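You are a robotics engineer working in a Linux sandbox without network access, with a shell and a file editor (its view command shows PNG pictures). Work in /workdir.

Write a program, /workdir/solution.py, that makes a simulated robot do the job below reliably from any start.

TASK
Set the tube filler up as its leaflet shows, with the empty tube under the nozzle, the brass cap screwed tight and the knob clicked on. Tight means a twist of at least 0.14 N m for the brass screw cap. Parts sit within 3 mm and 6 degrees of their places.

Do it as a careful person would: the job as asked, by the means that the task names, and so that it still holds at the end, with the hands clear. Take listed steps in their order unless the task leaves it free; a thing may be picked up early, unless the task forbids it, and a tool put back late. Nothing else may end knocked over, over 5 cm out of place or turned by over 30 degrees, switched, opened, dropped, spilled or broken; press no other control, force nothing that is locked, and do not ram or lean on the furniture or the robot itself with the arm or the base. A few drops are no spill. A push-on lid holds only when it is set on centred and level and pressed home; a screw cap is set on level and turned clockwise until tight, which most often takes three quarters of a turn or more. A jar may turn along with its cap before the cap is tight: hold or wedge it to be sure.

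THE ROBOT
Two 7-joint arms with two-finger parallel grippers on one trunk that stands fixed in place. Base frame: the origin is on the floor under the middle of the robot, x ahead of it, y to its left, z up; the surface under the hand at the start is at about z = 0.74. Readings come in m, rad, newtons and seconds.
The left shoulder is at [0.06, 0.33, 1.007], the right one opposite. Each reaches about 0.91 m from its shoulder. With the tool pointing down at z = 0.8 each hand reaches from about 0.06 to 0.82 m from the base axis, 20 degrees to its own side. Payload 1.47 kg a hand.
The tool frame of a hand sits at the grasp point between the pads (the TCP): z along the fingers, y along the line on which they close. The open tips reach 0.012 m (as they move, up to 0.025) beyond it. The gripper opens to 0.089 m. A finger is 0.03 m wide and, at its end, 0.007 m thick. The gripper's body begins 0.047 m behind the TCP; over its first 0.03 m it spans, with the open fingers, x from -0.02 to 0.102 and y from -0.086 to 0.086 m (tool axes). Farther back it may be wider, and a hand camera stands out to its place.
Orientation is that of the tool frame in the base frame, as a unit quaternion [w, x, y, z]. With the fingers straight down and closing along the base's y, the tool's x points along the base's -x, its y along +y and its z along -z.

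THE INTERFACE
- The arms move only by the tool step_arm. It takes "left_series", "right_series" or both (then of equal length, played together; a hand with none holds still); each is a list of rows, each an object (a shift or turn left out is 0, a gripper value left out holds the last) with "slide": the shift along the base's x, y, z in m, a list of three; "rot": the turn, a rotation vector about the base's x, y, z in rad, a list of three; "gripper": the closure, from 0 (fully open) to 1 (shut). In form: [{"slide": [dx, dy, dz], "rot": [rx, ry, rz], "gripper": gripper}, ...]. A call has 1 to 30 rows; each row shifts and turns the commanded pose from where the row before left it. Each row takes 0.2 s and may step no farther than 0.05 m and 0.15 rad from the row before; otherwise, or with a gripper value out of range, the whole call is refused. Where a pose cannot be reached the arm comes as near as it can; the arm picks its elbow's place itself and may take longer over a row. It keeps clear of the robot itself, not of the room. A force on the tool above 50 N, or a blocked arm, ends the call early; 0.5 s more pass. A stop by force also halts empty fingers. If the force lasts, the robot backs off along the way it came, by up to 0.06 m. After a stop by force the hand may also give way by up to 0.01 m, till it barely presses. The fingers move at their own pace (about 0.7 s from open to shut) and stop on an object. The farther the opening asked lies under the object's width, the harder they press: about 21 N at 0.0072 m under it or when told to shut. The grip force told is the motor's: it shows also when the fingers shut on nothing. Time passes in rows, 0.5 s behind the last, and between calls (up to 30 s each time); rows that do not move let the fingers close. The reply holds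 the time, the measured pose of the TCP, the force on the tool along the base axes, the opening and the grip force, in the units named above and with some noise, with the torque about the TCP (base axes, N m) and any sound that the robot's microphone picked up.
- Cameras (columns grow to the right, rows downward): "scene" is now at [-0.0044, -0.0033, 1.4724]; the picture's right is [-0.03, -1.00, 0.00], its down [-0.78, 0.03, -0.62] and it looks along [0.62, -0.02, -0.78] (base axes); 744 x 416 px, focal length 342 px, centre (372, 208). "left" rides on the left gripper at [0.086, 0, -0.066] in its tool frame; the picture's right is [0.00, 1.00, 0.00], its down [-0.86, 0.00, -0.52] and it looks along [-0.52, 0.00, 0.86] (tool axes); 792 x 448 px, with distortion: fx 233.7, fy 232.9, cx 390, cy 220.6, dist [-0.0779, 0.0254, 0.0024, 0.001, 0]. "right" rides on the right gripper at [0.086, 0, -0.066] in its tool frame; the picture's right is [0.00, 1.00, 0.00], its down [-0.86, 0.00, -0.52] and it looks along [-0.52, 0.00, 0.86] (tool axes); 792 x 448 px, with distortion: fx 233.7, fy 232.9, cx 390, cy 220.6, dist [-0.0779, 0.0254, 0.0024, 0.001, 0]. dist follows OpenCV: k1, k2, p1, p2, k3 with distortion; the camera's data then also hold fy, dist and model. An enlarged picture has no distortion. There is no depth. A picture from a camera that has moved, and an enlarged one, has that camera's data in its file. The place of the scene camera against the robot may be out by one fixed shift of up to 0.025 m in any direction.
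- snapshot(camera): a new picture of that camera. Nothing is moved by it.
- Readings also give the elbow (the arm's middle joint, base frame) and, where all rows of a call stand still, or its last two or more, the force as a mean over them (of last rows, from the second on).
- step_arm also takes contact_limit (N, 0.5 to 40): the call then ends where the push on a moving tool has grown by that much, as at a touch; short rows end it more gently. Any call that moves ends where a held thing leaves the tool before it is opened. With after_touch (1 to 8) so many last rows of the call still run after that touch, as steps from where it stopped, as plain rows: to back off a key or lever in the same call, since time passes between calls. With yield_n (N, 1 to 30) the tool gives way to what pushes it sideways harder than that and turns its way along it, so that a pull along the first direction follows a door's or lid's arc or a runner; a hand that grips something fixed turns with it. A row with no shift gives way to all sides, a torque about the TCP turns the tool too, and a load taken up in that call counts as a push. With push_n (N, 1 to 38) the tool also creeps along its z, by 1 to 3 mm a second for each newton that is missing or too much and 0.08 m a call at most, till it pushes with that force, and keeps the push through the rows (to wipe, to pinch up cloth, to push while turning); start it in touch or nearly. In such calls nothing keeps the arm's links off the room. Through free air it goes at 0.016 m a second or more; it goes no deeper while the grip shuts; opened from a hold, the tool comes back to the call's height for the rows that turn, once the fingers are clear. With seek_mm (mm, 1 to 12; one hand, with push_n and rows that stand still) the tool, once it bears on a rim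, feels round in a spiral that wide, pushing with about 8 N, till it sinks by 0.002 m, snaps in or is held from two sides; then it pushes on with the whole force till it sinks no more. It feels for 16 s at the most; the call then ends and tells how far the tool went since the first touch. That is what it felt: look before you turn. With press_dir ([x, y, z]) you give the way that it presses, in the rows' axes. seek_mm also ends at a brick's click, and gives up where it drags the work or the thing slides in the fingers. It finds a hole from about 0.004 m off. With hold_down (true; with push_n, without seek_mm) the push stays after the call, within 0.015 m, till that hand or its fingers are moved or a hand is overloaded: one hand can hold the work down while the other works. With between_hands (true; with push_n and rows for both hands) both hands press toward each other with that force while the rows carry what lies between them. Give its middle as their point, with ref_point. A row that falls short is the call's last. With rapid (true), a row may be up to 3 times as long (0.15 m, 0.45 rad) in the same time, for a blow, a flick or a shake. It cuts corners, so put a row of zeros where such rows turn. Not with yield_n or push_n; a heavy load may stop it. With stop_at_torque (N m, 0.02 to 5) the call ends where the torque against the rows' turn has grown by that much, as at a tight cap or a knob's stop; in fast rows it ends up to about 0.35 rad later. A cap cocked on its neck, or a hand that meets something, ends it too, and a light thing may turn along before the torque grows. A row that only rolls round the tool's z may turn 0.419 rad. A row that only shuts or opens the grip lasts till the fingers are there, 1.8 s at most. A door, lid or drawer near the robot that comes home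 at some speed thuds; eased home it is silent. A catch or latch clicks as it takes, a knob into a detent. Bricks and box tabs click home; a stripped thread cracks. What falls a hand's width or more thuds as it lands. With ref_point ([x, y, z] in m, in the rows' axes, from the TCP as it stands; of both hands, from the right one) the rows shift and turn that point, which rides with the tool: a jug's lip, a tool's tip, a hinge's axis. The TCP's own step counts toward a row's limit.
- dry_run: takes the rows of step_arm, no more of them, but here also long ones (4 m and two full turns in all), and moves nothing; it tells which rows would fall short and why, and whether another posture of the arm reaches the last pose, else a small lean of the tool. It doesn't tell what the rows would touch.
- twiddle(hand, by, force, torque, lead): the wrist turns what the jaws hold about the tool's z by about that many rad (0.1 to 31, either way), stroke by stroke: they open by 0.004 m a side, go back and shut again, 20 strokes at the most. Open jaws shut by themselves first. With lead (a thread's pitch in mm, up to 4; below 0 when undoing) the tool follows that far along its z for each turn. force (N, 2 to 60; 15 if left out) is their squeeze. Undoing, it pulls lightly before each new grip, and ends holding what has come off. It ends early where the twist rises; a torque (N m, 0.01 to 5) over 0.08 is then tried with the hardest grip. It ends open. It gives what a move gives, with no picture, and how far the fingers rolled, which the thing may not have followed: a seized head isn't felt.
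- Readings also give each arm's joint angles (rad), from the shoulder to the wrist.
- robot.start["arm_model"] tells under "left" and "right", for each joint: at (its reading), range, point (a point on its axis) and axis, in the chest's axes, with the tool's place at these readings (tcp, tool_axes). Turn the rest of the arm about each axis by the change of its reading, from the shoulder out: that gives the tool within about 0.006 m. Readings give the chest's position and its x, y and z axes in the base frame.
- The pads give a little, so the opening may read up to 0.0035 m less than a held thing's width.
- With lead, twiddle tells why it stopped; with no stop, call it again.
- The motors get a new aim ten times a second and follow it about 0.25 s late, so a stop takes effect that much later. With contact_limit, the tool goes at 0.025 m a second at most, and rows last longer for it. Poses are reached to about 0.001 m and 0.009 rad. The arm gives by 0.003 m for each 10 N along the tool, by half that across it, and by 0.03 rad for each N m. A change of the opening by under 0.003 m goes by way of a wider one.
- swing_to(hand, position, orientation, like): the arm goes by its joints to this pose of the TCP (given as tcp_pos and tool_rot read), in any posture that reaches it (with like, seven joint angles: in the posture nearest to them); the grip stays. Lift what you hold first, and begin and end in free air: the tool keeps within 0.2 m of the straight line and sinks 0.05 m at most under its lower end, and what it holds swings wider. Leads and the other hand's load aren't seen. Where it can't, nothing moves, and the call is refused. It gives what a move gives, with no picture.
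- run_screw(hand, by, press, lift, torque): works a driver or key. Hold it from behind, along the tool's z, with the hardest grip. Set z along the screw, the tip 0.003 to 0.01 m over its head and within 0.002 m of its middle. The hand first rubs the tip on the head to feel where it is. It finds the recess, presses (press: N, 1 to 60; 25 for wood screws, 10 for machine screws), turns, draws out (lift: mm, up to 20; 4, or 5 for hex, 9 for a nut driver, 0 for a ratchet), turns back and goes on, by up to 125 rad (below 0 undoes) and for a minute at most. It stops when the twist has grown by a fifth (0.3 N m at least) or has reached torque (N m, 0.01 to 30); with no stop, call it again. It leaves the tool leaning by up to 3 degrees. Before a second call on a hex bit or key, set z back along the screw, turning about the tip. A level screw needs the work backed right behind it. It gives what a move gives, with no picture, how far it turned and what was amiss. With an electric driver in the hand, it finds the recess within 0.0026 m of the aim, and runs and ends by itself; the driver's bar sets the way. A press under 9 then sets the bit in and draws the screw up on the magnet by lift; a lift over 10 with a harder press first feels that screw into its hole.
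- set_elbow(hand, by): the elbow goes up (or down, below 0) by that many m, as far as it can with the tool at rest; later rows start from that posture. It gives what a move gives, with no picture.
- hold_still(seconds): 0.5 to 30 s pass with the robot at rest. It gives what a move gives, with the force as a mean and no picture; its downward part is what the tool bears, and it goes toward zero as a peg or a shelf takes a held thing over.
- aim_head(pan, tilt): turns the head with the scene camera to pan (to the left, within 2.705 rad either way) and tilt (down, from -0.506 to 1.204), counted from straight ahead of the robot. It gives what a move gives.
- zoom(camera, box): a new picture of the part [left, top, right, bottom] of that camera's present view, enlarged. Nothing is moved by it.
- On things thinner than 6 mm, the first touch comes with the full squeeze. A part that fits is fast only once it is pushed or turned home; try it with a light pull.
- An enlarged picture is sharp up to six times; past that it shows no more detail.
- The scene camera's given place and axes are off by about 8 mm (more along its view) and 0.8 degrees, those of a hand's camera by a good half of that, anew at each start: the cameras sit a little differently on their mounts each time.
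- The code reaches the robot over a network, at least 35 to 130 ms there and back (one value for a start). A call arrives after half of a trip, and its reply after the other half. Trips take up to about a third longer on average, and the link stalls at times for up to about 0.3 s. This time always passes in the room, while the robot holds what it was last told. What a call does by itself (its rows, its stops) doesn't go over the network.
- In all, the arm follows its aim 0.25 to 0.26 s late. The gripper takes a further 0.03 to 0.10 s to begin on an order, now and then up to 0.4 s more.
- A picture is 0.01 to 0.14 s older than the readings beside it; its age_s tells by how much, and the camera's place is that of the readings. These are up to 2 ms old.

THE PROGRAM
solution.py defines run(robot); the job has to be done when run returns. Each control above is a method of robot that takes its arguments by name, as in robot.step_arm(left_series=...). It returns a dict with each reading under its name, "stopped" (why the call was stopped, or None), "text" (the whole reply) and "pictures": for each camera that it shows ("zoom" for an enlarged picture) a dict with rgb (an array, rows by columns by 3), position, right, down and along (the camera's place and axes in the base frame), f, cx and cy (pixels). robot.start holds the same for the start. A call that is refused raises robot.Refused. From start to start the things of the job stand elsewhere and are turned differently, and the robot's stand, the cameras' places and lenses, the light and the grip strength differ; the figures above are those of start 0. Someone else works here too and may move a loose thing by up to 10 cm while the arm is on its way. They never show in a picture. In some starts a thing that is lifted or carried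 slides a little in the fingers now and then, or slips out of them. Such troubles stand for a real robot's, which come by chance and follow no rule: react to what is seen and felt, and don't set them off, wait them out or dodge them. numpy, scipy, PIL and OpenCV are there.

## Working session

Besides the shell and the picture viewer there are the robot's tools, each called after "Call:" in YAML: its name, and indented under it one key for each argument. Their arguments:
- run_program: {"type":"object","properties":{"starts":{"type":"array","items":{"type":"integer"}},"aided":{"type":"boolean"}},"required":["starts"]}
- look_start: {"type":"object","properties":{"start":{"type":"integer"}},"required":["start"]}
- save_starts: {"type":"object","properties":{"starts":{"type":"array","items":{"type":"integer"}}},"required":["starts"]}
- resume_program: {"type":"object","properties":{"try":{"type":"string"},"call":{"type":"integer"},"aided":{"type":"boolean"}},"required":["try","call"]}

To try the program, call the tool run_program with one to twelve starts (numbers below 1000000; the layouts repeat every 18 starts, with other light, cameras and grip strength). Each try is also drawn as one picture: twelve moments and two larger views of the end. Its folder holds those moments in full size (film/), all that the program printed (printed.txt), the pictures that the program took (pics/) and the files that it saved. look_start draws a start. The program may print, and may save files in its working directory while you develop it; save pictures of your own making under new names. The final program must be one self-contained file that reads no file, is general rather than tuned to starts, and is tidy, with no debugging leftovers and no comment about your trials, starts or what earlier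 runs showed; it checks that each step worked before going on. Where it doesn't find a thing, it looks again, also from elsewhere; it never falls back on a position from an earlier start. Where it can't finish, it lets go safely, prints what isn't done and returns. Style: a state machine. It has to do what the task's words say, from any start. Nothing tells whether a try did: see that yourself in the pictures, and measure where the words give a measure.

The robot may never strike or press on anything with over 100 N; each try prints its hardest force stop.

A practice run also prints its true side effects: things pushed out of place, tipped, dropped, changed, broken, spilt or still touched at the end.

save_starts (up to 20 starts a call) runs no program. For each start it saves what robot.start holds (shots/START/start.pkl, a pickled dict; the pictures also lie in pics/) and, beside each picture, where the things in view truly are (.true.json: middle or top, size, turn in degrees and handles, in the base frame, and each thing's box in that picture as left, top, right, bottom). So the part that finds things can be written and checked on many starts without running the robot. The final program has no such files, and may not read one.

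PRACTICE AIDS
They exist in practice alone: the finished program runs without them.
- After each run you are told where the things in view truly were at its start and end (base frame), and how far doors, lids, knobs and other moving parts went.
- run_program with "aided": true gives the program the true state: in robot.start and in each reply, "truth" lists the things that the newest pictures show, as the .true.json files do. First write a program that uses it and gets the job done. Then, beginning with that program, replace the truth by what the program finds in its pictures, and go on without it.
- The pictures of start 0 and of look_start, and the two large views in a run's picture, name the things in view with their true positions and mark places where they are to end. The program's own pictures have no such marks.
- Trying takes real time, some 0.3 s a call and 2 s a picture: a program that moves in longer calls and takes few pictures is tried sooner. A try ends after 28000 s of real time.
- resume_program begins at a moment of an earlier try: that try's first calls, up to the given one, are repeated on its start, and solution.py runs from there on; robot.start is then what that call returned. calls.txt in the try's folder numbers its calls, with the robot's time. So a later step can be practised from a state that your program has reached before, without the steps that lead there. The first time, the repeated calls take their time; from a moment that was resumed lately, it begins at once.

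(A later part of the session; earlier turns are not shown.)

View /tmp/mont0.png

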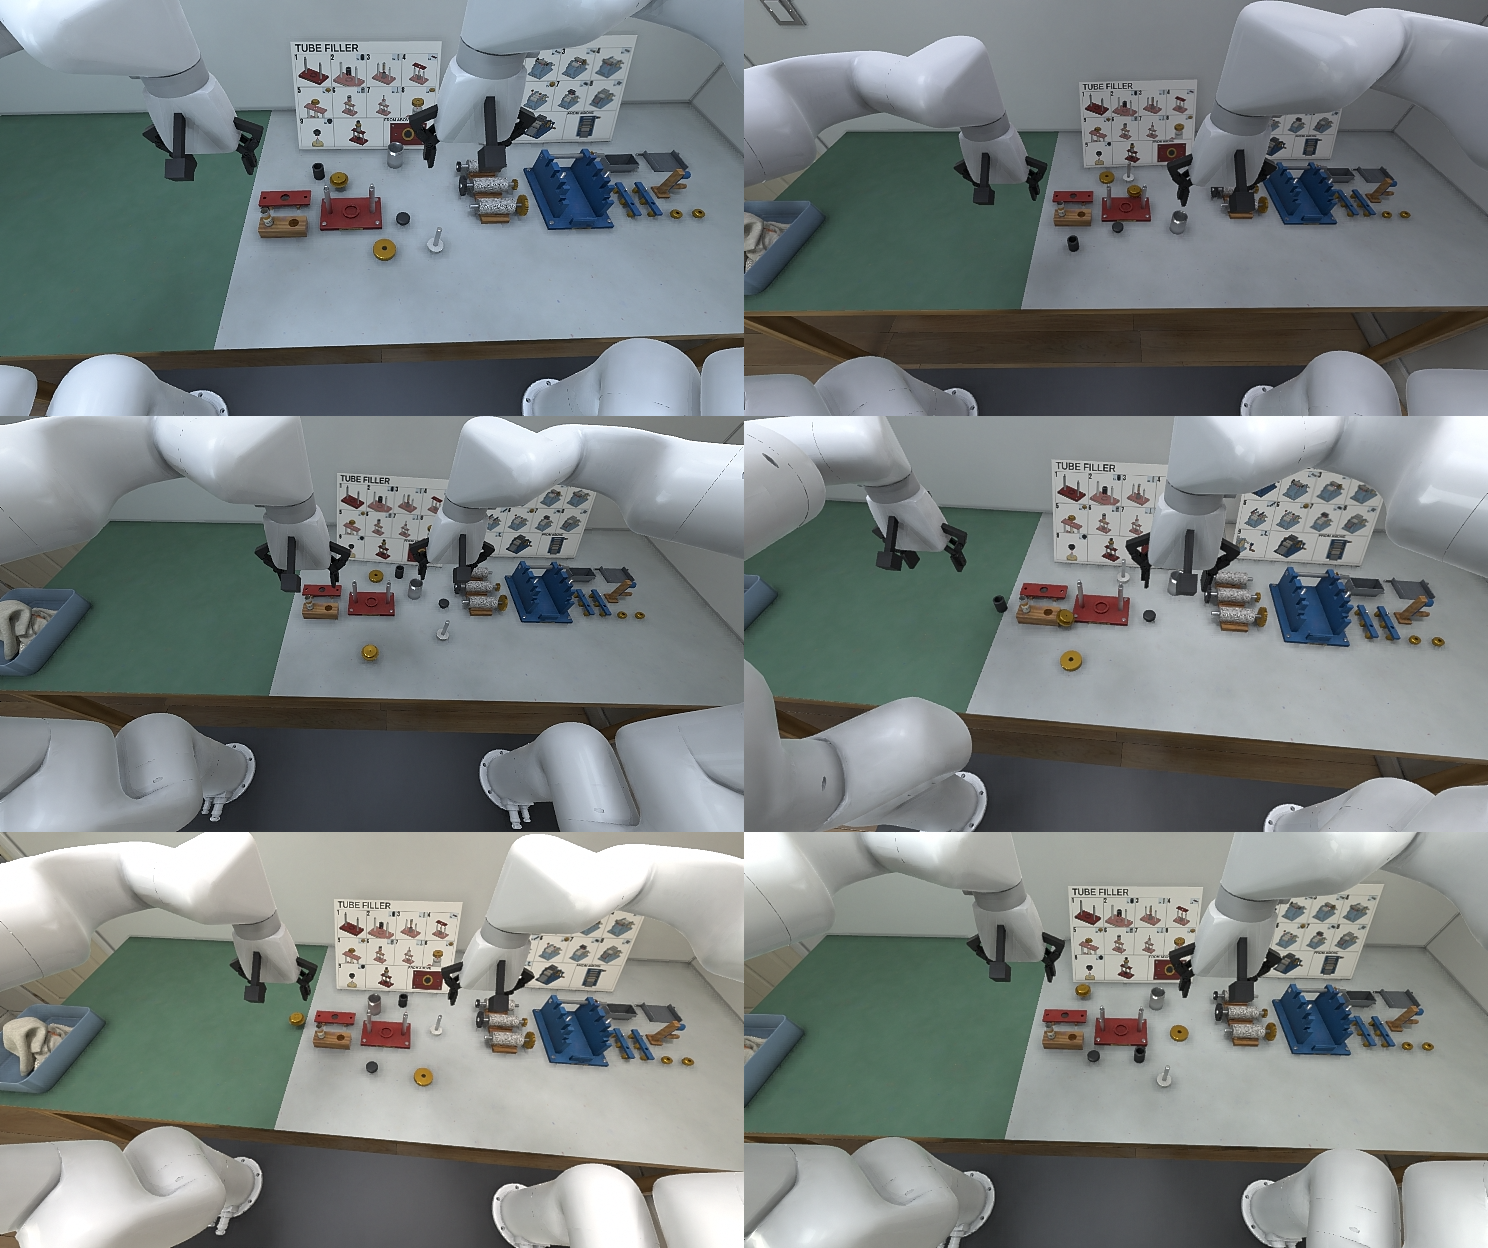

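View /tmp/mont1.png

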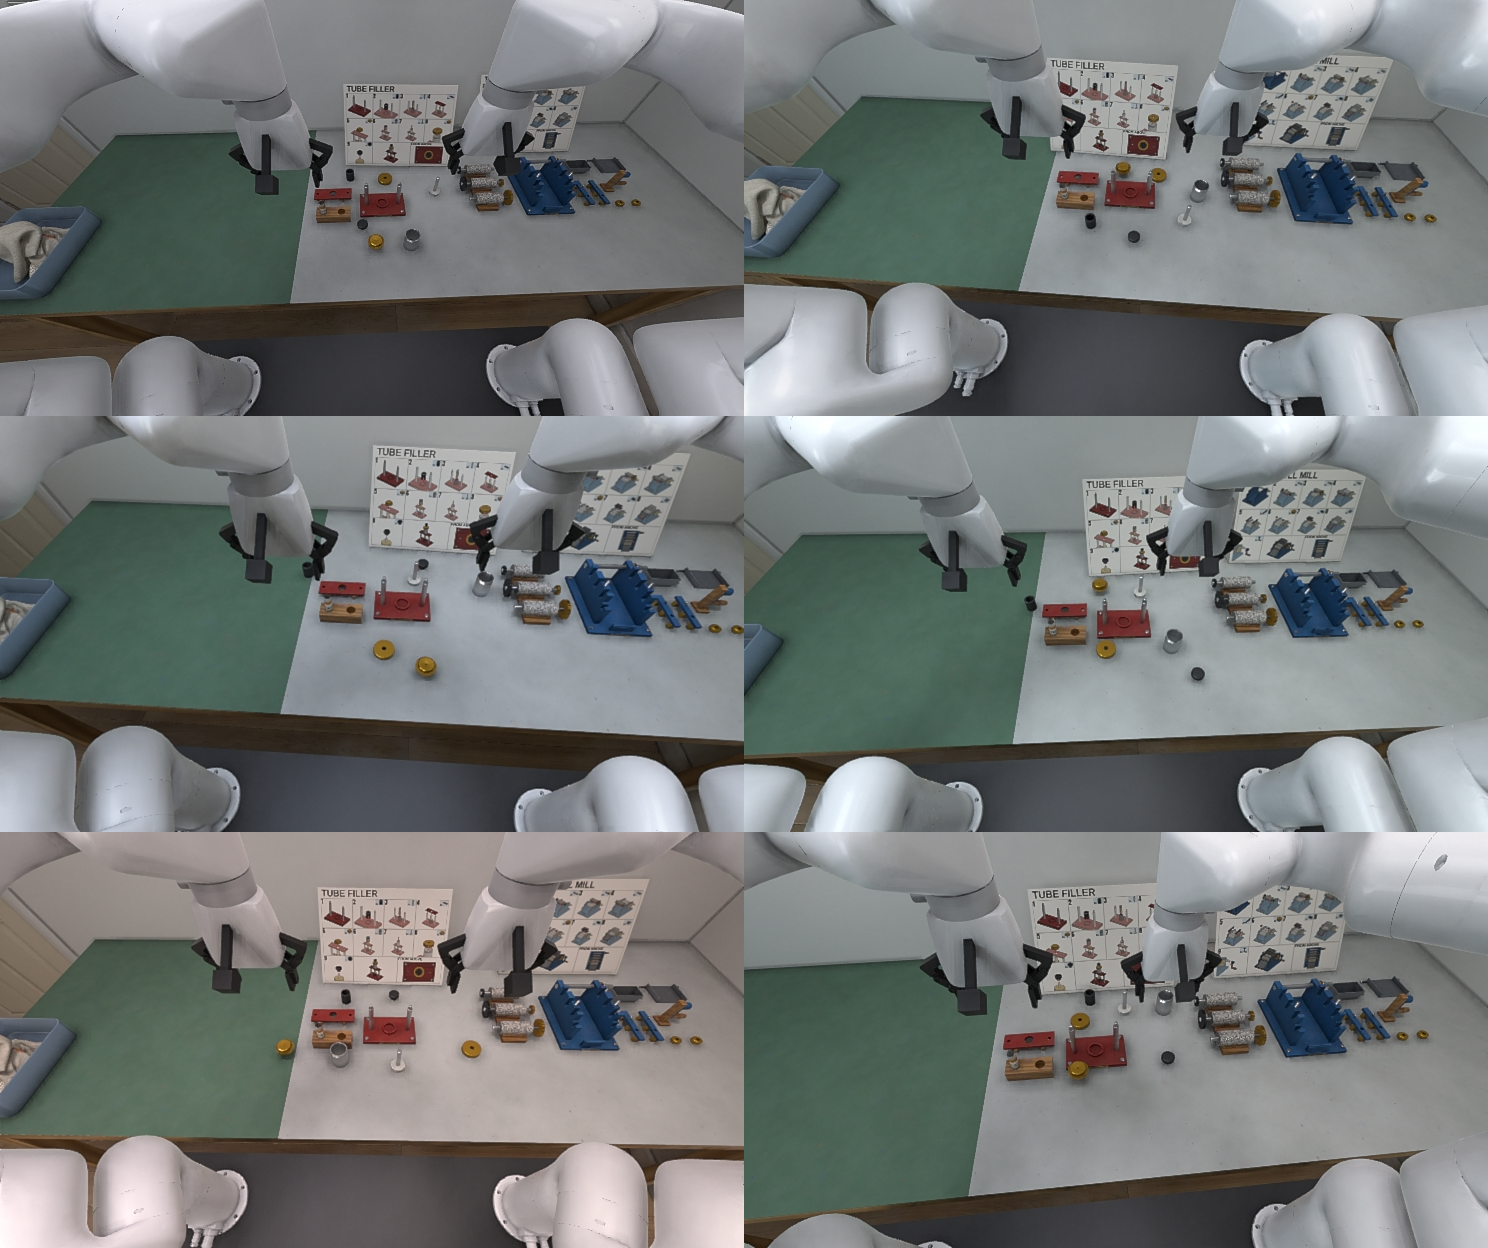

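View /tmp/mont2.png

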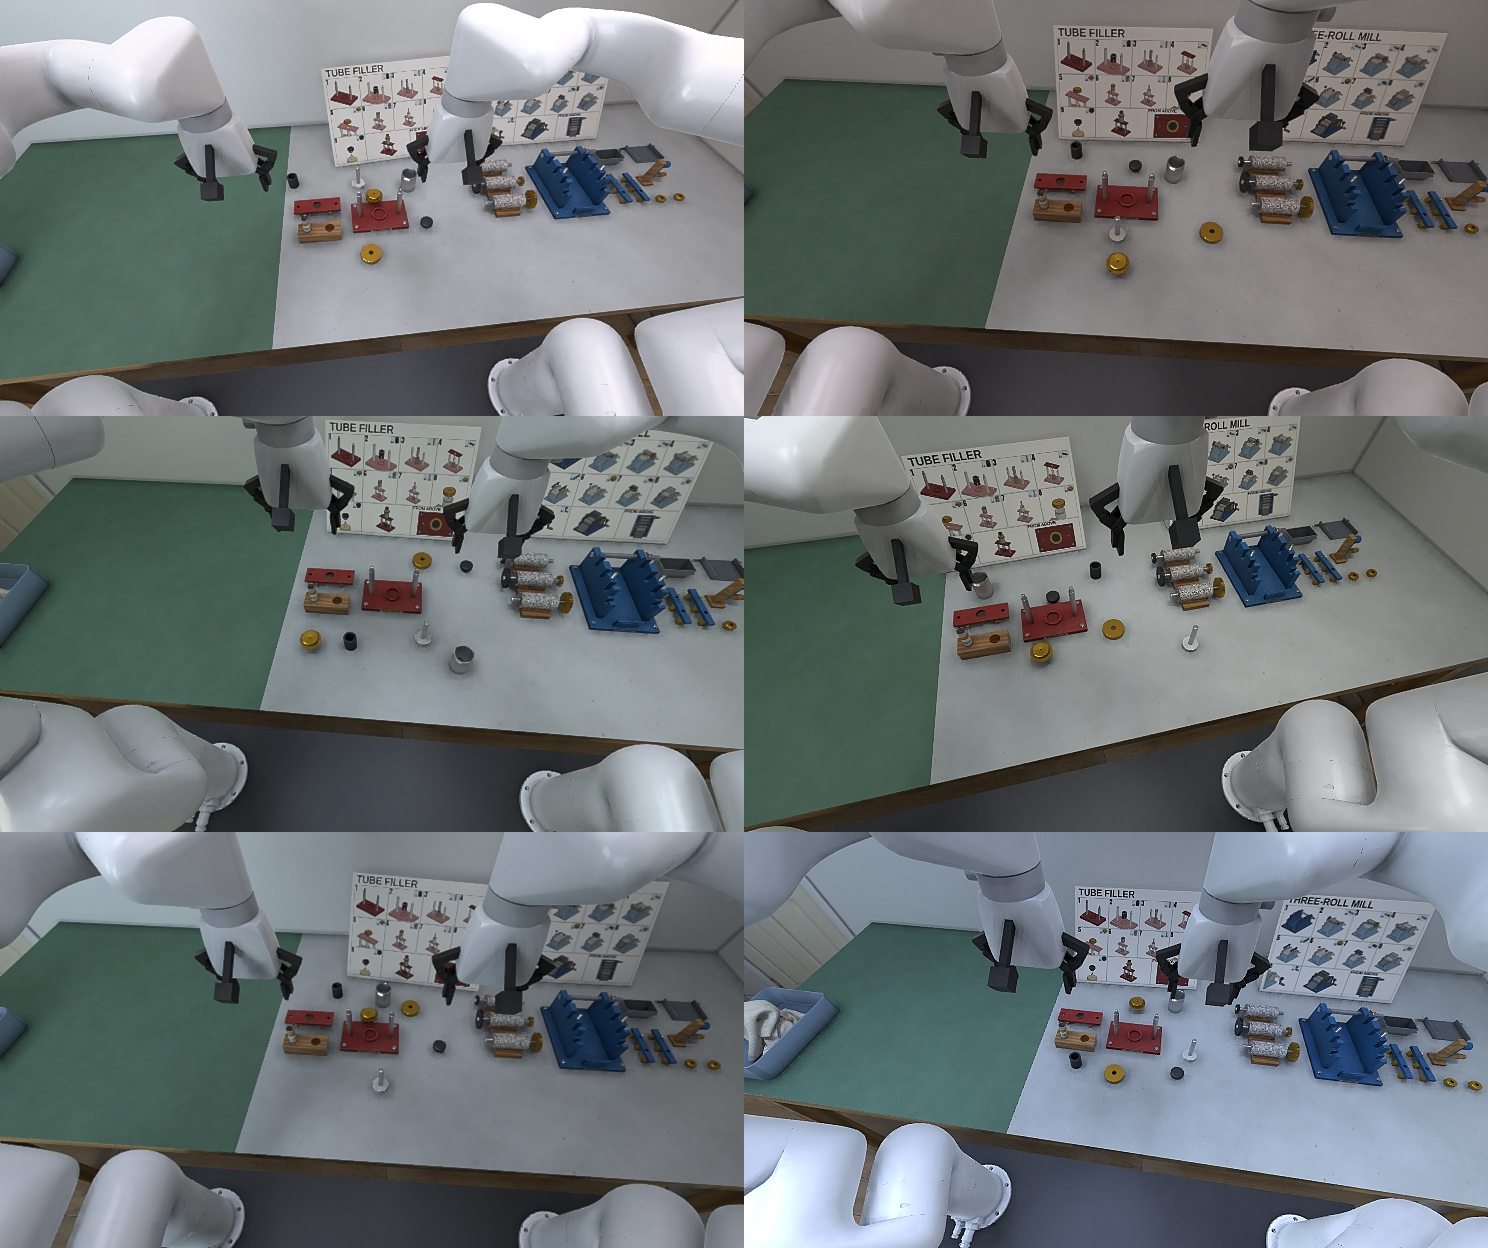

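```bash
cd /workdir; cat > solution.py <<'E'
import numpy as np
from PIL import Image
def run(robot):
    r=robot.step_arm(left_series=[{"slide":[0,0.02,0]}]*10, right_series=[{"slide":[0,-0.03,0]}]*10)
    print(r['text']); print(r.keys(), r['pictures'].keys())
    def z(name,box,cam='scene'):
        r=robot.zoom(camera=cam,box=box)
        p=r['pictures']['zoom']
        print(name,{k:(v if k!='rgb' else v.shape) for k,v in p.items()})
        Image.fromarray(p['rgb']).save(name+'.png')
    z('leaf',[285,35,450,155])
    z('l1',[288,50,368,120])
    z('l2',[362,50,442,120])
    z('l3',[292,84,372,154])
    z('l4',[362,84,442,154])
    z('p1',[250,155,390,245])
    z('p2',[360,135,460,270])
E
```

```text
(no output)
```

Call:
run_program:
  starts: [0]

```text
start 0: the program ran to its end; ended at 4 s after 8 calls; force stops 0; side effects: none; picture: runs/002_start0/film.png
truly, at the start (base frame, m): tube socket middle [0.676, 0.144, 0.761], turned -179.0 degrees; empty paint tube middle [0.489, 0.252, 0.785], turned -90.0 degrees; yoke middle [0.584, 0.228, 0.756], turned -90.0 degrees; brass nozzle middle [0.636, 0.084, 0.76], turned 84.0 degrees; steel barrel middle [0.725, -0.079, 0.771], turned 121.0 degrees; piston middle [0.428, -0.157, 0.781], turned 27.0 degrees; brass screw cap middle [0.42, -0.032, 0.747], turned 75.0 degrees; palm knob middle [0.506, -0.084, 0.752], turned -19.0 degrees; brass-gear roll middle [0.527, -0.33, 0.774], turned -90.0 degrees; two-gear roll middle [0.599, -0.325, 0.774], turned -90.0 degrees
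truly, at the end (base frame, m): tube socket middle [0.676, 0.144, 0.761], turned -179.0 degrees; empty paint tube middle [0.489, 0.252, 0.785], turned -90.0 degrees; yoke middle [0.584, 0.228, 0.756], turned -90.0 degrees; brass nozzle middle [0.636, 0.084, 0.76], turned 84.0 degrees; steel barrel middle [0.725, -0.079, 0.771], turned 121.0 degrees; piston middle [0.428, -0.157, 0.781], turned 27.0 degrees; brass screw cap middle [0.42, -0.032, 0.747], turned 75.0 degrees; palm knob middle [0.506, -0.084, 0.752], turned -19.0 degrees; brass-gear roll middle [0.527, -0.33, 0.774], turned -90.0 degrees; two-gear roll middle [0.599, -0.325, 0.774], turned -90.0 degrees
chest position: [-0.0001, 0.0, 1.0069]
chest axes: [[1.0, 0.0, 0.0001], [0.0, 1.0, 0.0], [-0.0001, 0.0, 1.0]]
head pan, tilt: [-0.033, 0.899]
dict_keys(['stopped', 'text', 'clock', 'left_tcp_pos', 'left_tool_rot', 'left_ft_force', 'left_wrist_torque', 'left_finger_gap', 'left_grasp_force', 'left_joint angles', 'left_elbow', 'right_tcp_pos', 'right_tool_rot', 'right_ft_force', 'right_wrist_torque', 'right_finger_gap', 'right_grasp_force', 'right_joint angles', 'right_elbow', "left joints allow a turn about the tool's z of", "right joints allow a turn about the tool's z of", 'chest position', 'chest axes', 'head pan, tilt', 'pictures']) dict_keys([])
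leaf {'position': array([-0.0044, -0.0033,  1.4724]), 'right': array([-0.0339, -0.9994,  0.    ]), 'down': array([-0.7823,  0.0265, -0.6223]), 'along': array([ 0.622 , -0.0211, -0.7828]), 'f': 1184.1, 'cx': 387.6, 'cy': 599.7, 'age_s': 0.032, 'rgb': (416, 744, 3)}
l1 {'position': array([-0.0044, -0.0033,  1.4724]), 'right': array([-0.0338, -0.9994,  0.    ]), 'down': array([-0.7823,  0.0265, -0.6223]), 'along': array([ 0.622 , -0.0211, -0.7828]), 'f': 2029.9, 'cx': 633.5, 'cy': 939.0, 'age_s': 0.046, 'rgb': (416, 744, 3)}
l2 {'position': array([-0.0044, -0.0033,  1.4724]), 'right': array([-0.0338, -0.9994,  0.    ]), 'down': array([-0.7823,  0.0265, -0.6223]), 'along': array([ 0.622 , -0.0211, -0.7828]), 'f': 2029.9, 'cx': 193.7, 'cy': 939.0, 'age_s': 0.036, 'rgb': (416, 744, 3)}
l3 {'position': array([-0.0044, -0.0033,  1.4724]), 'right': array([-0.0339, -0.9994,  0.    ]), 'down': array([-0.7823,  0.0265, -0.6223]), 'along': array([ 0.622 , -0.0211, -0.7828]), 'f': 2029.9, 'cx': 609.7, 'cy': 736.9, 'age_s': 0.017, 'rgb': (416, 744, 3)}
l4 {'position': array([-0.0044, -0.0033,  1.4724]), 'right': array([-0.0339, -0.9994,  0.    ]), 'down': array([-0.7823,  0.0265, -0.6223]), 'along': array([ 0.622 , -0.0211, -0.7828]), 'f': 2029.9, 'cx': 193.7, 'cy': 736.9, 'age_s': 0.031, 'rgb': (416, 744, 3)}
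p1 {'position': array([-0.0044, -0.0033,  1.4724]), 'right': array([-0.0339, -0.9994,  0.    ]), 'down': array([-0.7823,  0.0265, -0.6223]), 'along': array([ 0.622 , -0.0211, -0.7828]), 'f': 1578.8, 'cx': 612.4, 'cy': 245.0, 'age_s': 0.022, 'rgb': (416, 744, 3)}
p2 {'position': array([-0.0044, -0.0033,  1.4724]), 'right': array([-0.0339, -0.9994,  0.    ]), 'down': array([-0.7823,  0.0265, -0.6223]), 'along': array([ 0.622 , -0.0211, -0.7828]), 'f': 1052.5, 'cx': 254.9, 'cy': 224.9, 'age_s': 0.045, 'rgb': (416, 744, 3)}
```

```bash
cd /workdir; ls -R runs/002_start0; cat runs/002_start0/calls.txt; head -30 runs/002_start0/printed.txt | cut -c1-300
cat > mont.py <<'E'
import sys
from PIL import Image
def mont(files,out,cols=2,scale=1.0):
    ims=[Image.open(f).convert('RGB') for f in files]
    ims=[i.resize((int(i.width*scale),int(i.height*scale)),Image.LANCZOS) for i in ims]
    w=max(i.width for i in ims);h=max(i.height for i in ims)
    M=Image.new('RGB',(w*cols,h*((len(ims)+cols-1)//cols)))
    for k,i in enumerate(ims): M.paste(i,(w*(k%cols),h*(k//cols)))
    M.save(out)
if __name__=='__main__':
    mont(sys.argv[4:],sys.argv[1],int(sys.argv[2]),float(sys.argv[3]))
E
cd runs/002_start0; python3 ../../mont.py /tmp/a.png 2 1 l1.png l2.png l3.png l4.png p1.png p2.png
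```

```text
runs/002_start0:
calls.txt
film
film.png
l1.png
l2.png
l3.png
l4.png
leaf.png
p1.png
p2.png
pics
printed.txt
solution.py

runs/002_start0/film:
00_0s.png
01_0s.png
02_0s.png
03_0s.png
04_0s.png
05_0s.png
06_4s.png
07_4s.png
08_4s.png
09_4s.png
10_4s.png
11_4s.png

runs/002_start0/pics:
000_left.json
000_left.png
000_right.json
000_right.png
000_scene.json
000_scene.png
002_zoom.json
002_zoom.png
003_zoom.json
003_zoom.png
004_zoom.json
004_zoom.png
005_zoom.json
005_zoom.png
006_zoom.json
006_zoom.png
007_zoom.json
007_zoom.png
008_zoom.json
008_zoom.png
1 2.7 s step_arm
2 2.7 s zoom
3 2.9 s zoom
4 3.1 s zoom
5 3.3 s zoom
6 3.5 s zoom
7 3.7 s zoom
8 3.9 s zoom
clock: 2.7
left_tcp_pos: [0.3925, 0.4458, 1.076]
left_tool_rot: [0.001, -0.001, 1.0, 0.0]
left_ft_force: [1.1, 0.0, 0.9]
left_wrist_torque: [0.03, 0.01, 0.0]
left_finger_gap: 0.0889
left_grasp_force: 0.0
left_joint angles: [1.199, -1.04, -0.873, 2.073, -0.749, 1.813, -2.705]
left_elbow: [0.0142, 0.5653, 1.1847]
right_tcp_pos: [0.3667, -0.4369, 1.1096]
right_tool_rot: [0.0, 0.0, 1.0, 0.001]
right_ft_force: [0.2, 0.1, 0.9]
right_wrist_torque: [-0.01, 0.0, -0.02]
right_finger_gap: 0.0885
right_grasp_force: 0.1
right_joint angles: [0.901, -0.84, -0.733, 2.063, -0.529, 1.742, -2.883]
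right_elbow: [-0.0317, -0.5029, 1.2323]
left joints allow a turn about the tool's z of: [0.873, -6.283]
right joints allow a turn about the tool's z of: [6.283, -1.047]
chest position: [-0.0001, 0.0, 1.0069]
chest axes: [[1.0, 0.0, 0.0001], [0.0, 1.0, 0.0], [-0.0001, 0.0, 1.0]]
head pan, tilt: [-0.033, 0.899]
dict_keys(['stopped', 'text', 'clock', 'left_tcp_pos', 'left_tool_rot', 'left_ft_force', 'left_wrist_torque', 'left_finger_gap', 'left_grasp_force', 'left_joint angles', 'left_elbow', 'right_tcp_pos', 'right_tool_rot', 'right_ft_force', 'right_wrist_torque', 'right_finger_gap', 'right_grasp_force', 
leaf {'position': array([-0.0044, -0.0033,  1.4724]), 'right': array([-0.0339, -0.9994,  0.    ]), 'down': array([-0.7823,  0.0265, -0.6223]), 'along': array([ 0.622 , -0.0211, -0.7828]), 'f': 1184.1, 'cx': 387.6, 'cy': 599.7, 'age_s': 0.032, 'rgb': (416, 744, 3)}
l1 {'position': array([-0.0044, -0.0033,  1.4724]), 'right': array([-0.0338, -0.9994,  0.    ]), 'down': array([-0.7823,  0.0265, -0.6223]), 'along': array([ 0.622 , -0.0211, -0.7828]), 'f': 2029.9, 'cx': 633.5, 'cy': 939.0, 'age_s': 0.046, 'rgb': (416, 744, 3)}
l2 {'position': array([-0.0044, -0.0033,  1.4724]), 'right': array([-0.0338, -0.9994,  0.    ]), 'down': array([-0.7823,  0.0265, -0.6223]), 'along': array([ 0.622 , -0.0211, -0.7828]), 'f': 2029.9, 'cx': 193.7, 'cy': 939.0, 'age_s': 0.036, 'rgb': (416, 744, 3)}
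l3 {'position': array([-0.0044, -0.0033,  1.4724]), 'right': array([-0.0339, -0.9994,  0.    ]), 'down': array([-0.7823,  0.0265, -0.6223]), 'along': array([ 0.622 , -0.0211, -0.7828]), 'f': 2029.9, 'cx': 609.7, 'cy': 736.9, 'age_s': 0.017, 'rgb': (416, 744, 3)}
l4 {'position': array([-0.0044, -0.0033,  1.4724]), 'right': array([-0.0339, -0.9994,  0.    ]), 'down': array([-0.7823,  0.0265, -0.6223]), 'along': array([ 0.622 , -0.0211, -0.7828]), 'f': 2029.9, 'cx': 193.7, 'cy': 736.9, 'age_s': 0.031, 'rgb': (416, 744, 3)}
p1 {'position': array([-0.0044, -0.0033,  1.4724]), 'right': array([-0.0339, -0.9994,  0.    ]), 'down': array([-0.7823,  0.0265, -0.6223]), 'along': array([ 0.622 , -0.0211, -0.7828]), 'f': 1578.8, 'cx': 612.4, 'cy': 245.0, 'age_s': 0.022, 'rgb': (416, 744, 3)}
p2 {'position': array([-0.0044, -0.0033,  1.4724]), 'right': array([-0.0339, -0.9994,  0.    ]), 'down': array([-0.7823,  0.0265, -0.6223]), 'along': array([ 0.622 , -0.0211, -0.7828]), 'f': 1052.5, 'cx': 254.9, 'cy': 224.9, 'age_s': 0.045, 'rgb': (416, 744, 3)}
```

View /tmp/a.png

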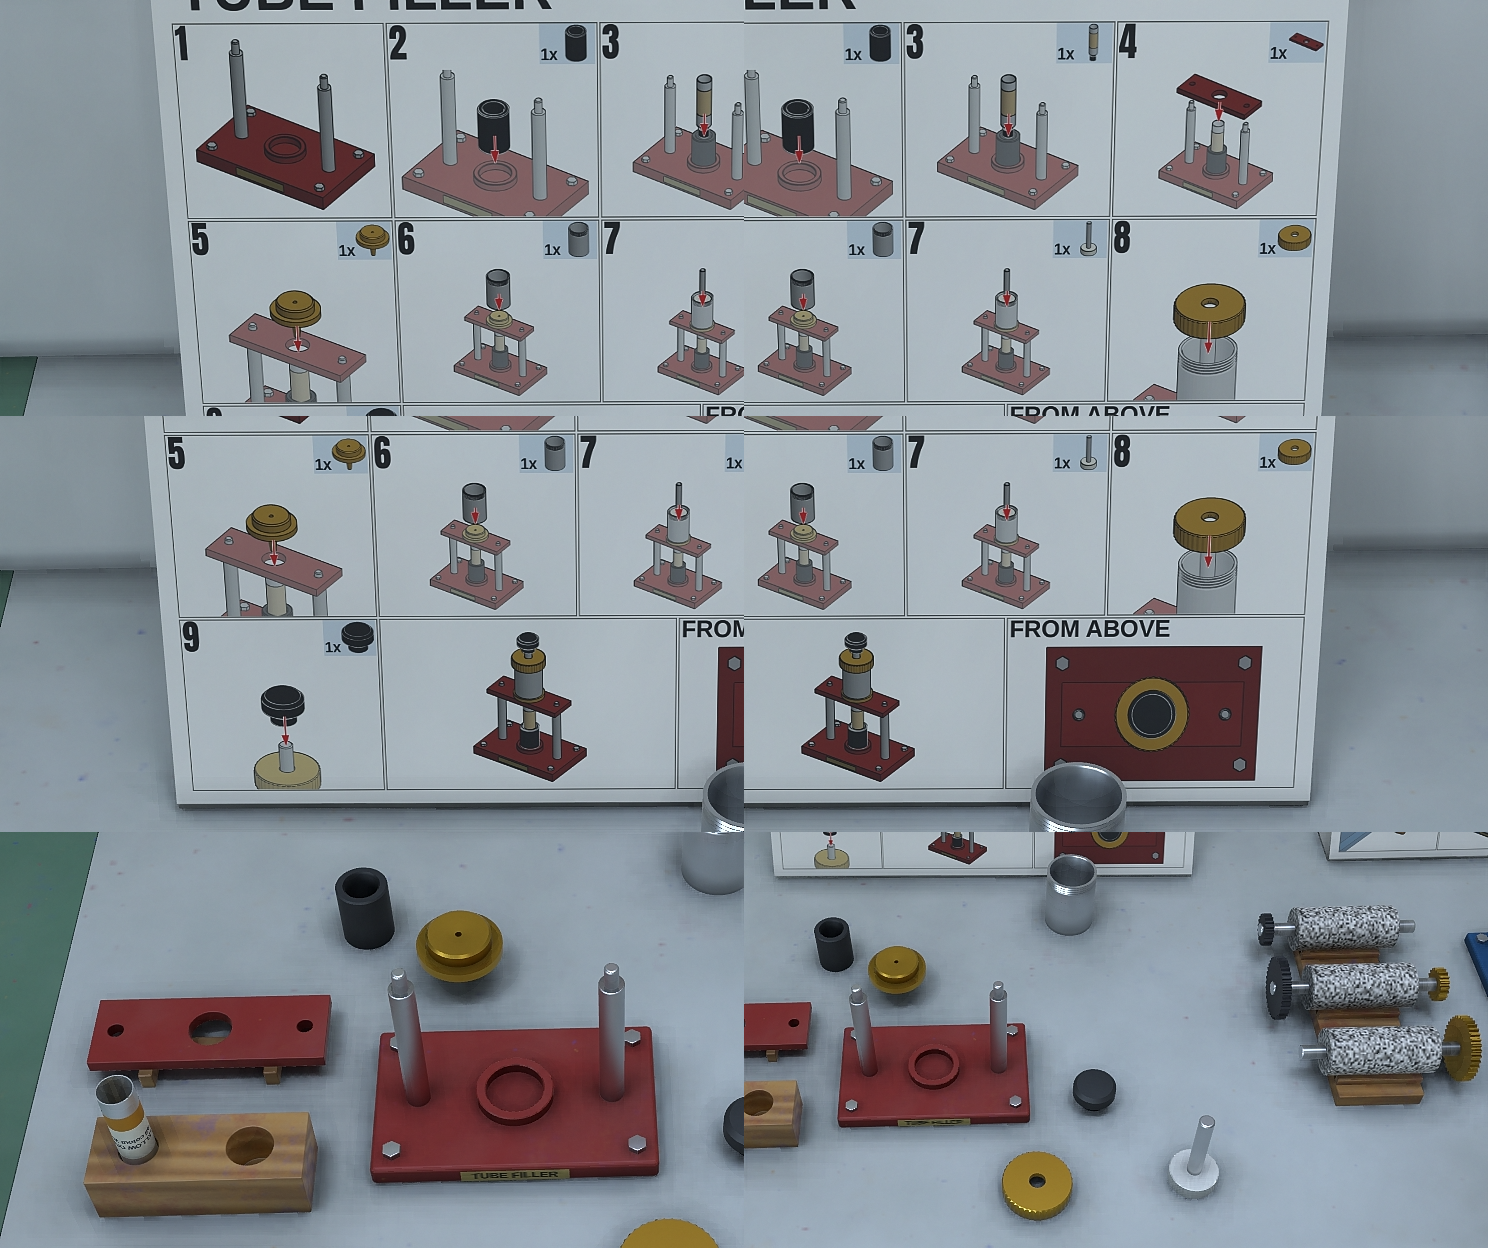

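View /workdir/runs/002_start0/film.png

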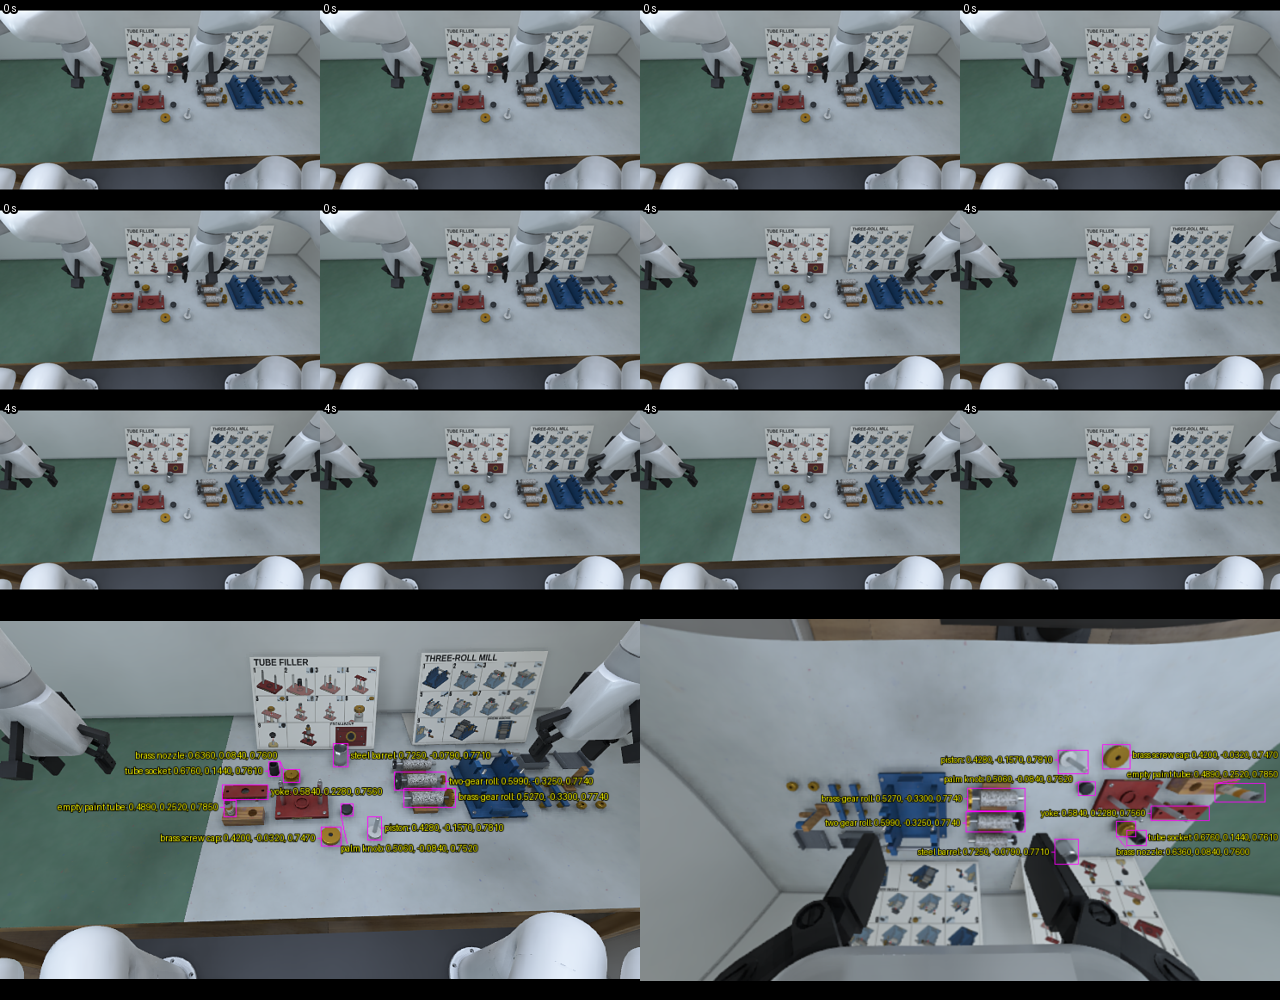

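Call:
look_start:
  start: 3

```text
clock: 0.0
left_tcp_pos: [0.4407, 0.4022, 1.0332]
left_tool_rot: [0.0, 0.0, 1.0, 0.0]
left_ft_force: [-0.4, 0.1, 0.3]
left_wrist_torque: [0.02, 0.0, 0.0]
left_finger_gap: 0.0887
left_grasp_force: 0.0
left_joint angles: [-0.628, -0.335, 0.382, 2.162, 0.127, 1.293, 2.84]
left_elbow: [0.0309, 0.2856, 1.3007]
right_tcp_pos: [0.3871, -0.0597, 1.0796]
right_tool_rot: [0.0, 0.0, 1.0, 0.0]
right_ft_force: [1.2, 0.2, 0.2]
right_wrist_torque: [-0.01, -0.01, -0.02]
right_finger_gap: 0.0889
right_grasp_force: 0.1
right_joint angles: [0.651, -0.185, 0.035, 1.916, 0.005, 1.41, -2.457]
right_elbow: [0.0575, -0.3299, 1.3065]
chest position: [0.0001, 0.0001, 1.0071]
chest axes: [[1.0, 0.0004, 0.0], [-0.0004, 1.0, 0.0], [0.0, 0.0, 1.0]]
head pan, tilt: [0.086, 0.915]
pictures: runs/003_start3/pics/000_scene.png, runs/003_start3/pics/000_right.png, runs/003_start3/pics/000_left.png
```

```bash
cd /workdir; mkdir -p dev; cat > dev/base.py <<'E'
import numpy as np, pickle, time
from PIL import Image
from scipy.spatial.transform import Rotation as Rot
def quat_R(q): return Rot.from_quat([q[1],q[2],q[3],q[0]]).as_matrix()
DOWN=np.diag([-1.,1,-1])
def Rz(a): return Rot.from_rotvec([0,0,a]).as_matrix()
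def Ry(a): return Rot.from_rotvec([0,a,0]).as_matrix()
def Rx(a): return Rot.from_rotvec([a,0,0]).as_matrix()
class X:
    def __init__(s,robot):
        s.r=robot; s.last=robot.start; s.n=0
    def pose(s,h): return np.array(s.last[h+'_tcp_pos']),quat_R(s.last[h+'_tool_rot'])
    def call(s,name,**k):
        r=getattr(s.r,name)(**k)
        if 'left_tcp_pos' in r: s.last=r
        if r['stopped']: print('STOPPED',name,r['stopped'])
        return r
    def show(s,h,tag=''):
        L=s.last
        print(tag,h,L['clock'],L[h+'_tcp_pos'],L[h+'_tool_rot'],'F',L[h+'_ft_force'],'T',L[h+'_wrist_torque'],'gap',L[h+'_finger_gap'],L[h+'_grasp_force'],'q',L[h+'_joint angles'])
    def go(s,h,p,R=None,step=0.03,rstep=0.12,grip=None,**k):
        p0,R0=s.pose(h)
        d=np.array(p)-p0
        w=np.zeros(3) if R is None else Rot.from_matrix(R@R0.T).as_rotvec()
        n=int(max(1,np.ceil(np.linalg.norm(d)/step),np.ceil(np.linalg.norm(w)/rstep)))
        row={'slide':list(d/n),'rot':list(w/n)}
        if grip is not None: row['gripper']=grip
        while n>0:
            r=s.call('step_arm',**{h+'_series':[row]*min(n,30)},**k); n-=30
            if r['stopped']: break
        return r
    def grip(s,h,g):
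        return s.call('step_arm',**{h+'_series':[{'gripper':g}]})
    def save(s,name,p,h=None):
        p=dict(p)
        if h: p['tcp'],p['R']=s.pose(h); p['quat']=s.last[h+'_tool_rot']
        Image.fromarray(p['rgb']).save(name+'.png'); pickle.dump(p,open(name+'.pkl','wb'))
    def snap(s,cam,name):
        r=s.call('snapshot',camera=cam); p=r['pictures'][cam]; s.save(name,p,cam if cam!='scene' else None); return p
    def zoom(s,cam,box,name):
        r=s.call('zoom',camera=cam,box=[int(round(b)) for b in box]); p=r['pictures']['zoom']; s.save(name,p,cam if cam!='scene' else None); return p
    def zoomat(s,cam,P,half,name):
        if cam=='scene':
            c=s.r.start['pictures']['scene']; o=c['position']; A=np.array([c['right'],c['down'],c['along']])
        else:
            c=s.r.start['pictures'][cam]
            p,R=s.pose(cam); o=p+R@[0.086,0,-0.066]; A=np.array([[0,1,0],[-0.854,0,-0.52],[-0.52,0,0.854]])@R.T
        v=A@(np.array(P)-o); u=c['f']*v[0]/v[2]+c['cx']; w=c['f']*v[1]/v[2]+c['cy']
        hh=half*c['f']/v[2]
        print(name,'at',u,w,hh)
        H,W=c['rgb'].shape[:2]
        return s.zoom(cam,[max(0,u-hh*1.5),max(0,w-hh),min(W,u+hh*1.5),min(H,w+hh)],name)
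E
cat > dev/e1.py <<'E'
def run(robot):
    x=X(robot)
    x.go('right',[0.35,-0.45,1.05]); x.show('right')
    def view(h,P,d,z,yaw,name,half):
        R=Rz(yaw)@DOWN
        p=np.array([P[0],P[1],z])+R[:,0]*d
        p0,_=x.pose(h)
        x.go(h,[p[0],p[1],max(z,0.93)],R); x.go(h,p,R); x.show(h,name)
        r=x.call('snapshot',camera=h); print(r['text'][:600]); x.save(name+'_f',r['pictures'][h],h)
        x.zoomat(h,P,half,name)
        x.go(h,[p[0],p[1],max(z,0.93)],R)
    view('left',[0.525,0.05,0.79],0.0,0.90,0,'base',0.07)
    view('left',[0.489,0.22,0.79],0.0,0.87,0,'rack',0.06)
    view('left',[0.584,0.228,0.76],0.0,0.87,0,'yoke',0.05)
    view('left',[0.656,0.114,0.76],0.0,0.87,0,'noz',0.05)
    view('left',[0.42,-0.032,0.75],0.0,0.80,0,'cap',0.035)
    x.go('left',[0.35,0.45,1.0])
    view('right',[0.428,-0.157,0.78],0.05,0.82,0,'piston',0.05)
    view('right',[0.506,-0.084,0.75],0.0,0.80,0,'knob',0.025)
    view('right',[0.725,-0.079,0.77],0.05,0.83,0,'barrel',0.045)
E
cat dev/base.py dev/e1.py > solution.py
```

```text
(no output)
```

Call:
run_program:
  starts: [0]

```text
start 0: the program ran to its end; ended at 47 s after 42 calls; force stops 0; side effects: none; picture: runs/004_start0/film.png
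truly, at the start (base frame, m): tube socket middle [0.676, 0.144, 0.761], turned -179.0 degrees; empty paint tube middle [0.489, 0.252, 0.785], turned -90.0 degrees; yoke middle [0.584, 0.228, 0.756], turned -90.0 degrees; brass nozzle middle [0.636, 0.084, 0.76], turned 84.0 degrees; steel barrel middle [0.725, -0.079, 0.771], turned 121.0 degrees; piston middle [0.428, -0.157, 0.781], turned 27.0 degrees; brass screw cap middle [0.42, -0.032, 0.747], turned 75.0 degrees; palm knob middle [0.506, -0.084, 0.752], turned -19.0 degrees; brass-gear roll middle [0.527, -0.33, 0.774], turned -90.0 degrees; two-gear roll middle [0.599, -0.325, 0.774], turned -90.0 degrees
truly, at the end (base frame, m): tube socket middle [0.676, 0.144, 0.761], turned -179.0 degrees; empty paint tube middle [0.489, 0.252, 0.785], turned -90.0 degrees; yoke middle [0.584, 0.228, 0.756], turned -90.0 degrees; brass nozzle middle [0.636, 0.084, 0.76], turned 84.0 degrees; steel barrel middle [0.725, -0.079, 0.771], turned 121.0 degrees; piston middle [0.428, -0.157, 0.781], turned 27.0 degrees; brass screw cap middle [0.42, -0.032, 0.747], turned 75.0 degrees; palm knob middle [0.506, -0.084, 0.752], turned -19.0 degrees; leaflet middle [0.88, 0.001, 0.873], turned -91.0 degrees; black-gear roll middle [0.671, -0.322, 0.774], turned -90.0 degrees; two-gear roll middle [0.599, -0.325, 0.774], turned -90.0 degrees; brass-gear roll middle [0.527, -0.33, 0.774], turned -90.0 degrees
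 right 2.8 [0.3506, -0.4504, 1.05] [0.0, -0.001, 1.0, 0.002] F [-0.2, 0.0, -0.2] T [-0.02, 0.01, 0.04] gap 0.0885 0.1 q [0.824, -0.949, -0.773, 2.267, -0.602, 1.644, -2.885]
base left 6.2 [0.5246, 0.0496, 0.8993] [0.001, -0.001, 1.0, 0.0] F [0.6, -0.7, 0.2] T [0.01, 0.0, -0.02] gap 0.0889 0.1 q [2.759, -0.572, -2.04, 1.822, -0.572, 1.108, -2.215]
taken
base at 390.47986453240264 199.50719947648 84.0986985814353
rack left 10.6 [0.4884, 0.2214, 0.8695] [-0.001, -0.001, 1.0, 0.001] F [0.1, -0.3, -0.1] T [0.0, 0.01, 0.02] gap 0.0889 0.0 q [1.998, -0.291, -1.714, 2.276, -0.386, 0.862, -2.602]
taken
rack at 387.8469514356121 218.4362581825681 82.79089406241806
yoke left 14.6 [0.5841, 0.2276, 0.8712] [0.0, 0.0, 1.0, 0.001] F [0.2, -0.5, -0.1] T [0.03, -0.01, 0.04] gap 0.0889 0.0 q [2.41, -0.578, -2.072, 1.892, -0.595, 1.031, -2.546]
taken
yoke at 390.21176305204307 198.20061836085426 59.618170256609915
noz left 18.8 [0.6566, 0.1141, 0.8708] [0.001, -0.002, 1.0, 0.0] F [0.5, 0.4, -0.4] T [-0.05, -0.01, 0.04] gap 0.0889 0.1 q [2.887, -0.867, -2.222, 1.37, -0.696, 1.239, -2.424]
taken
noz at 389.8837283429091 197.6304481159909 59.837601421014156
cap left 24.8 [0.4199, -0.0313, 0.7991] [-0.001, -0.001, 1.0, 0.001] F [-1.0, 0.4, 0.1] T [0.0, 0.01, 0.02] gap 0.0889 0.1 q [2.951, -0.716, -2.065, 2.019, -0.812, 0.922, -1.808]
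taken
cap at 388.6961062171987 243.07074024191596 57.1528786720916
piston right 34.9 [0.3781, -0.1579, 0.8206] [0.001, 0.0, 1.0, 0.001] F [-0.9, 0.1, 0.1] T [0.01, 0.03, -0.03] gap 0.0885 0.2 q [1.293, -0.131, -0.815, 2.621, -0.162, 0.614, -2.525]
taken
piston at 391.1828830401853 308.01880940719377 72.24167075758461
knob right 40.0 [0.5047, -0.0841, 0.7994] [0.001, 0.0, 1.0, 0.0] F [0.8, -0.1, -0.3] T [0.01, 0.03, -0.04] gap 0.0885 0.0 q [1.155, 0.468, -0.681, 2.07, 0.431, 0.744, -2.937]
taken
knob at 390.16240629988795 244.08479879172532 40.601574971995085
barrel right 45.2 [0.6755, -0.0797, 0.8296] [0.0, 0.0, 1.0, -0.001] F [0.6, -0.6, 0.7] T [0.01, 0.02, -0.02] gap 0.0885 0.0 q [0.771, 0.92, -0.627, 1.22, 0.531, 1.162, -3.012]
taken
barrel at 391.077231021852 286.8826920745093 59.17417710041751
```

```bash
cd /workdir/runs/004_start0; python3 ../../mont.py /tmp/a.png 2 1 base.png rack.png yoke.png noz.png cap.png piston.png knob.png barrel.png;  python3 ../../mont.py /tmp/b.png 2 0.9 base_f.png cap_f.png piston_f.png barrel_f.png; cat pics/*left.json | head -c 900
```

```text
{"position": [0.3064, 0.2454, 1.1429], "right": [-0.0012, 1.0, 0.0007], "down": [0.8541, 0.0006, 0.5202], "along": [0.5202, 0.0013, -0.8541], "f": 233.7, "cx": 390.0, "cy": 220.6, "fy": 232.9, "dist": [-0.0779, 0.0254, 0.0024, 0.001, 0], "model": "radial", "age_s": 0.031}{"position": [0.4389, 0.0496, 0.9654], "right": [-0.0011, 1.0, 0.001], "down": [0.8544, 0.0003, 0.5197], "along": [0.5197, 0.0014, -0.8544], "f": 233.7, "cx": 390.0, "cy": 220.6, "fy": 232.9, "dist": [-0.0779, 0.0254, 0.0024, 0.001, 0], "model": "radial", "age_s": 0.041}{"position": [0.4028, 0.2212, 0.9363], "right": [-0.0022, 1.0, 0.0015], "down": [0.8554, 0.0011, 0.5179], "along": [0.5179, 0.0025, -0.8554], "f": 233.7, "cx":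 390.0, "cy": 220.6, "fy": 232.9, "dist": [-0.0779, 0.0254, 0.0024, 0.001, 0], "model": "radial", "age_s": 0.049}{"position": [0.4978, 0.2279, 0.9373], "right": [-0.0011, 1.0, 0.0017], "down": [0.85
```

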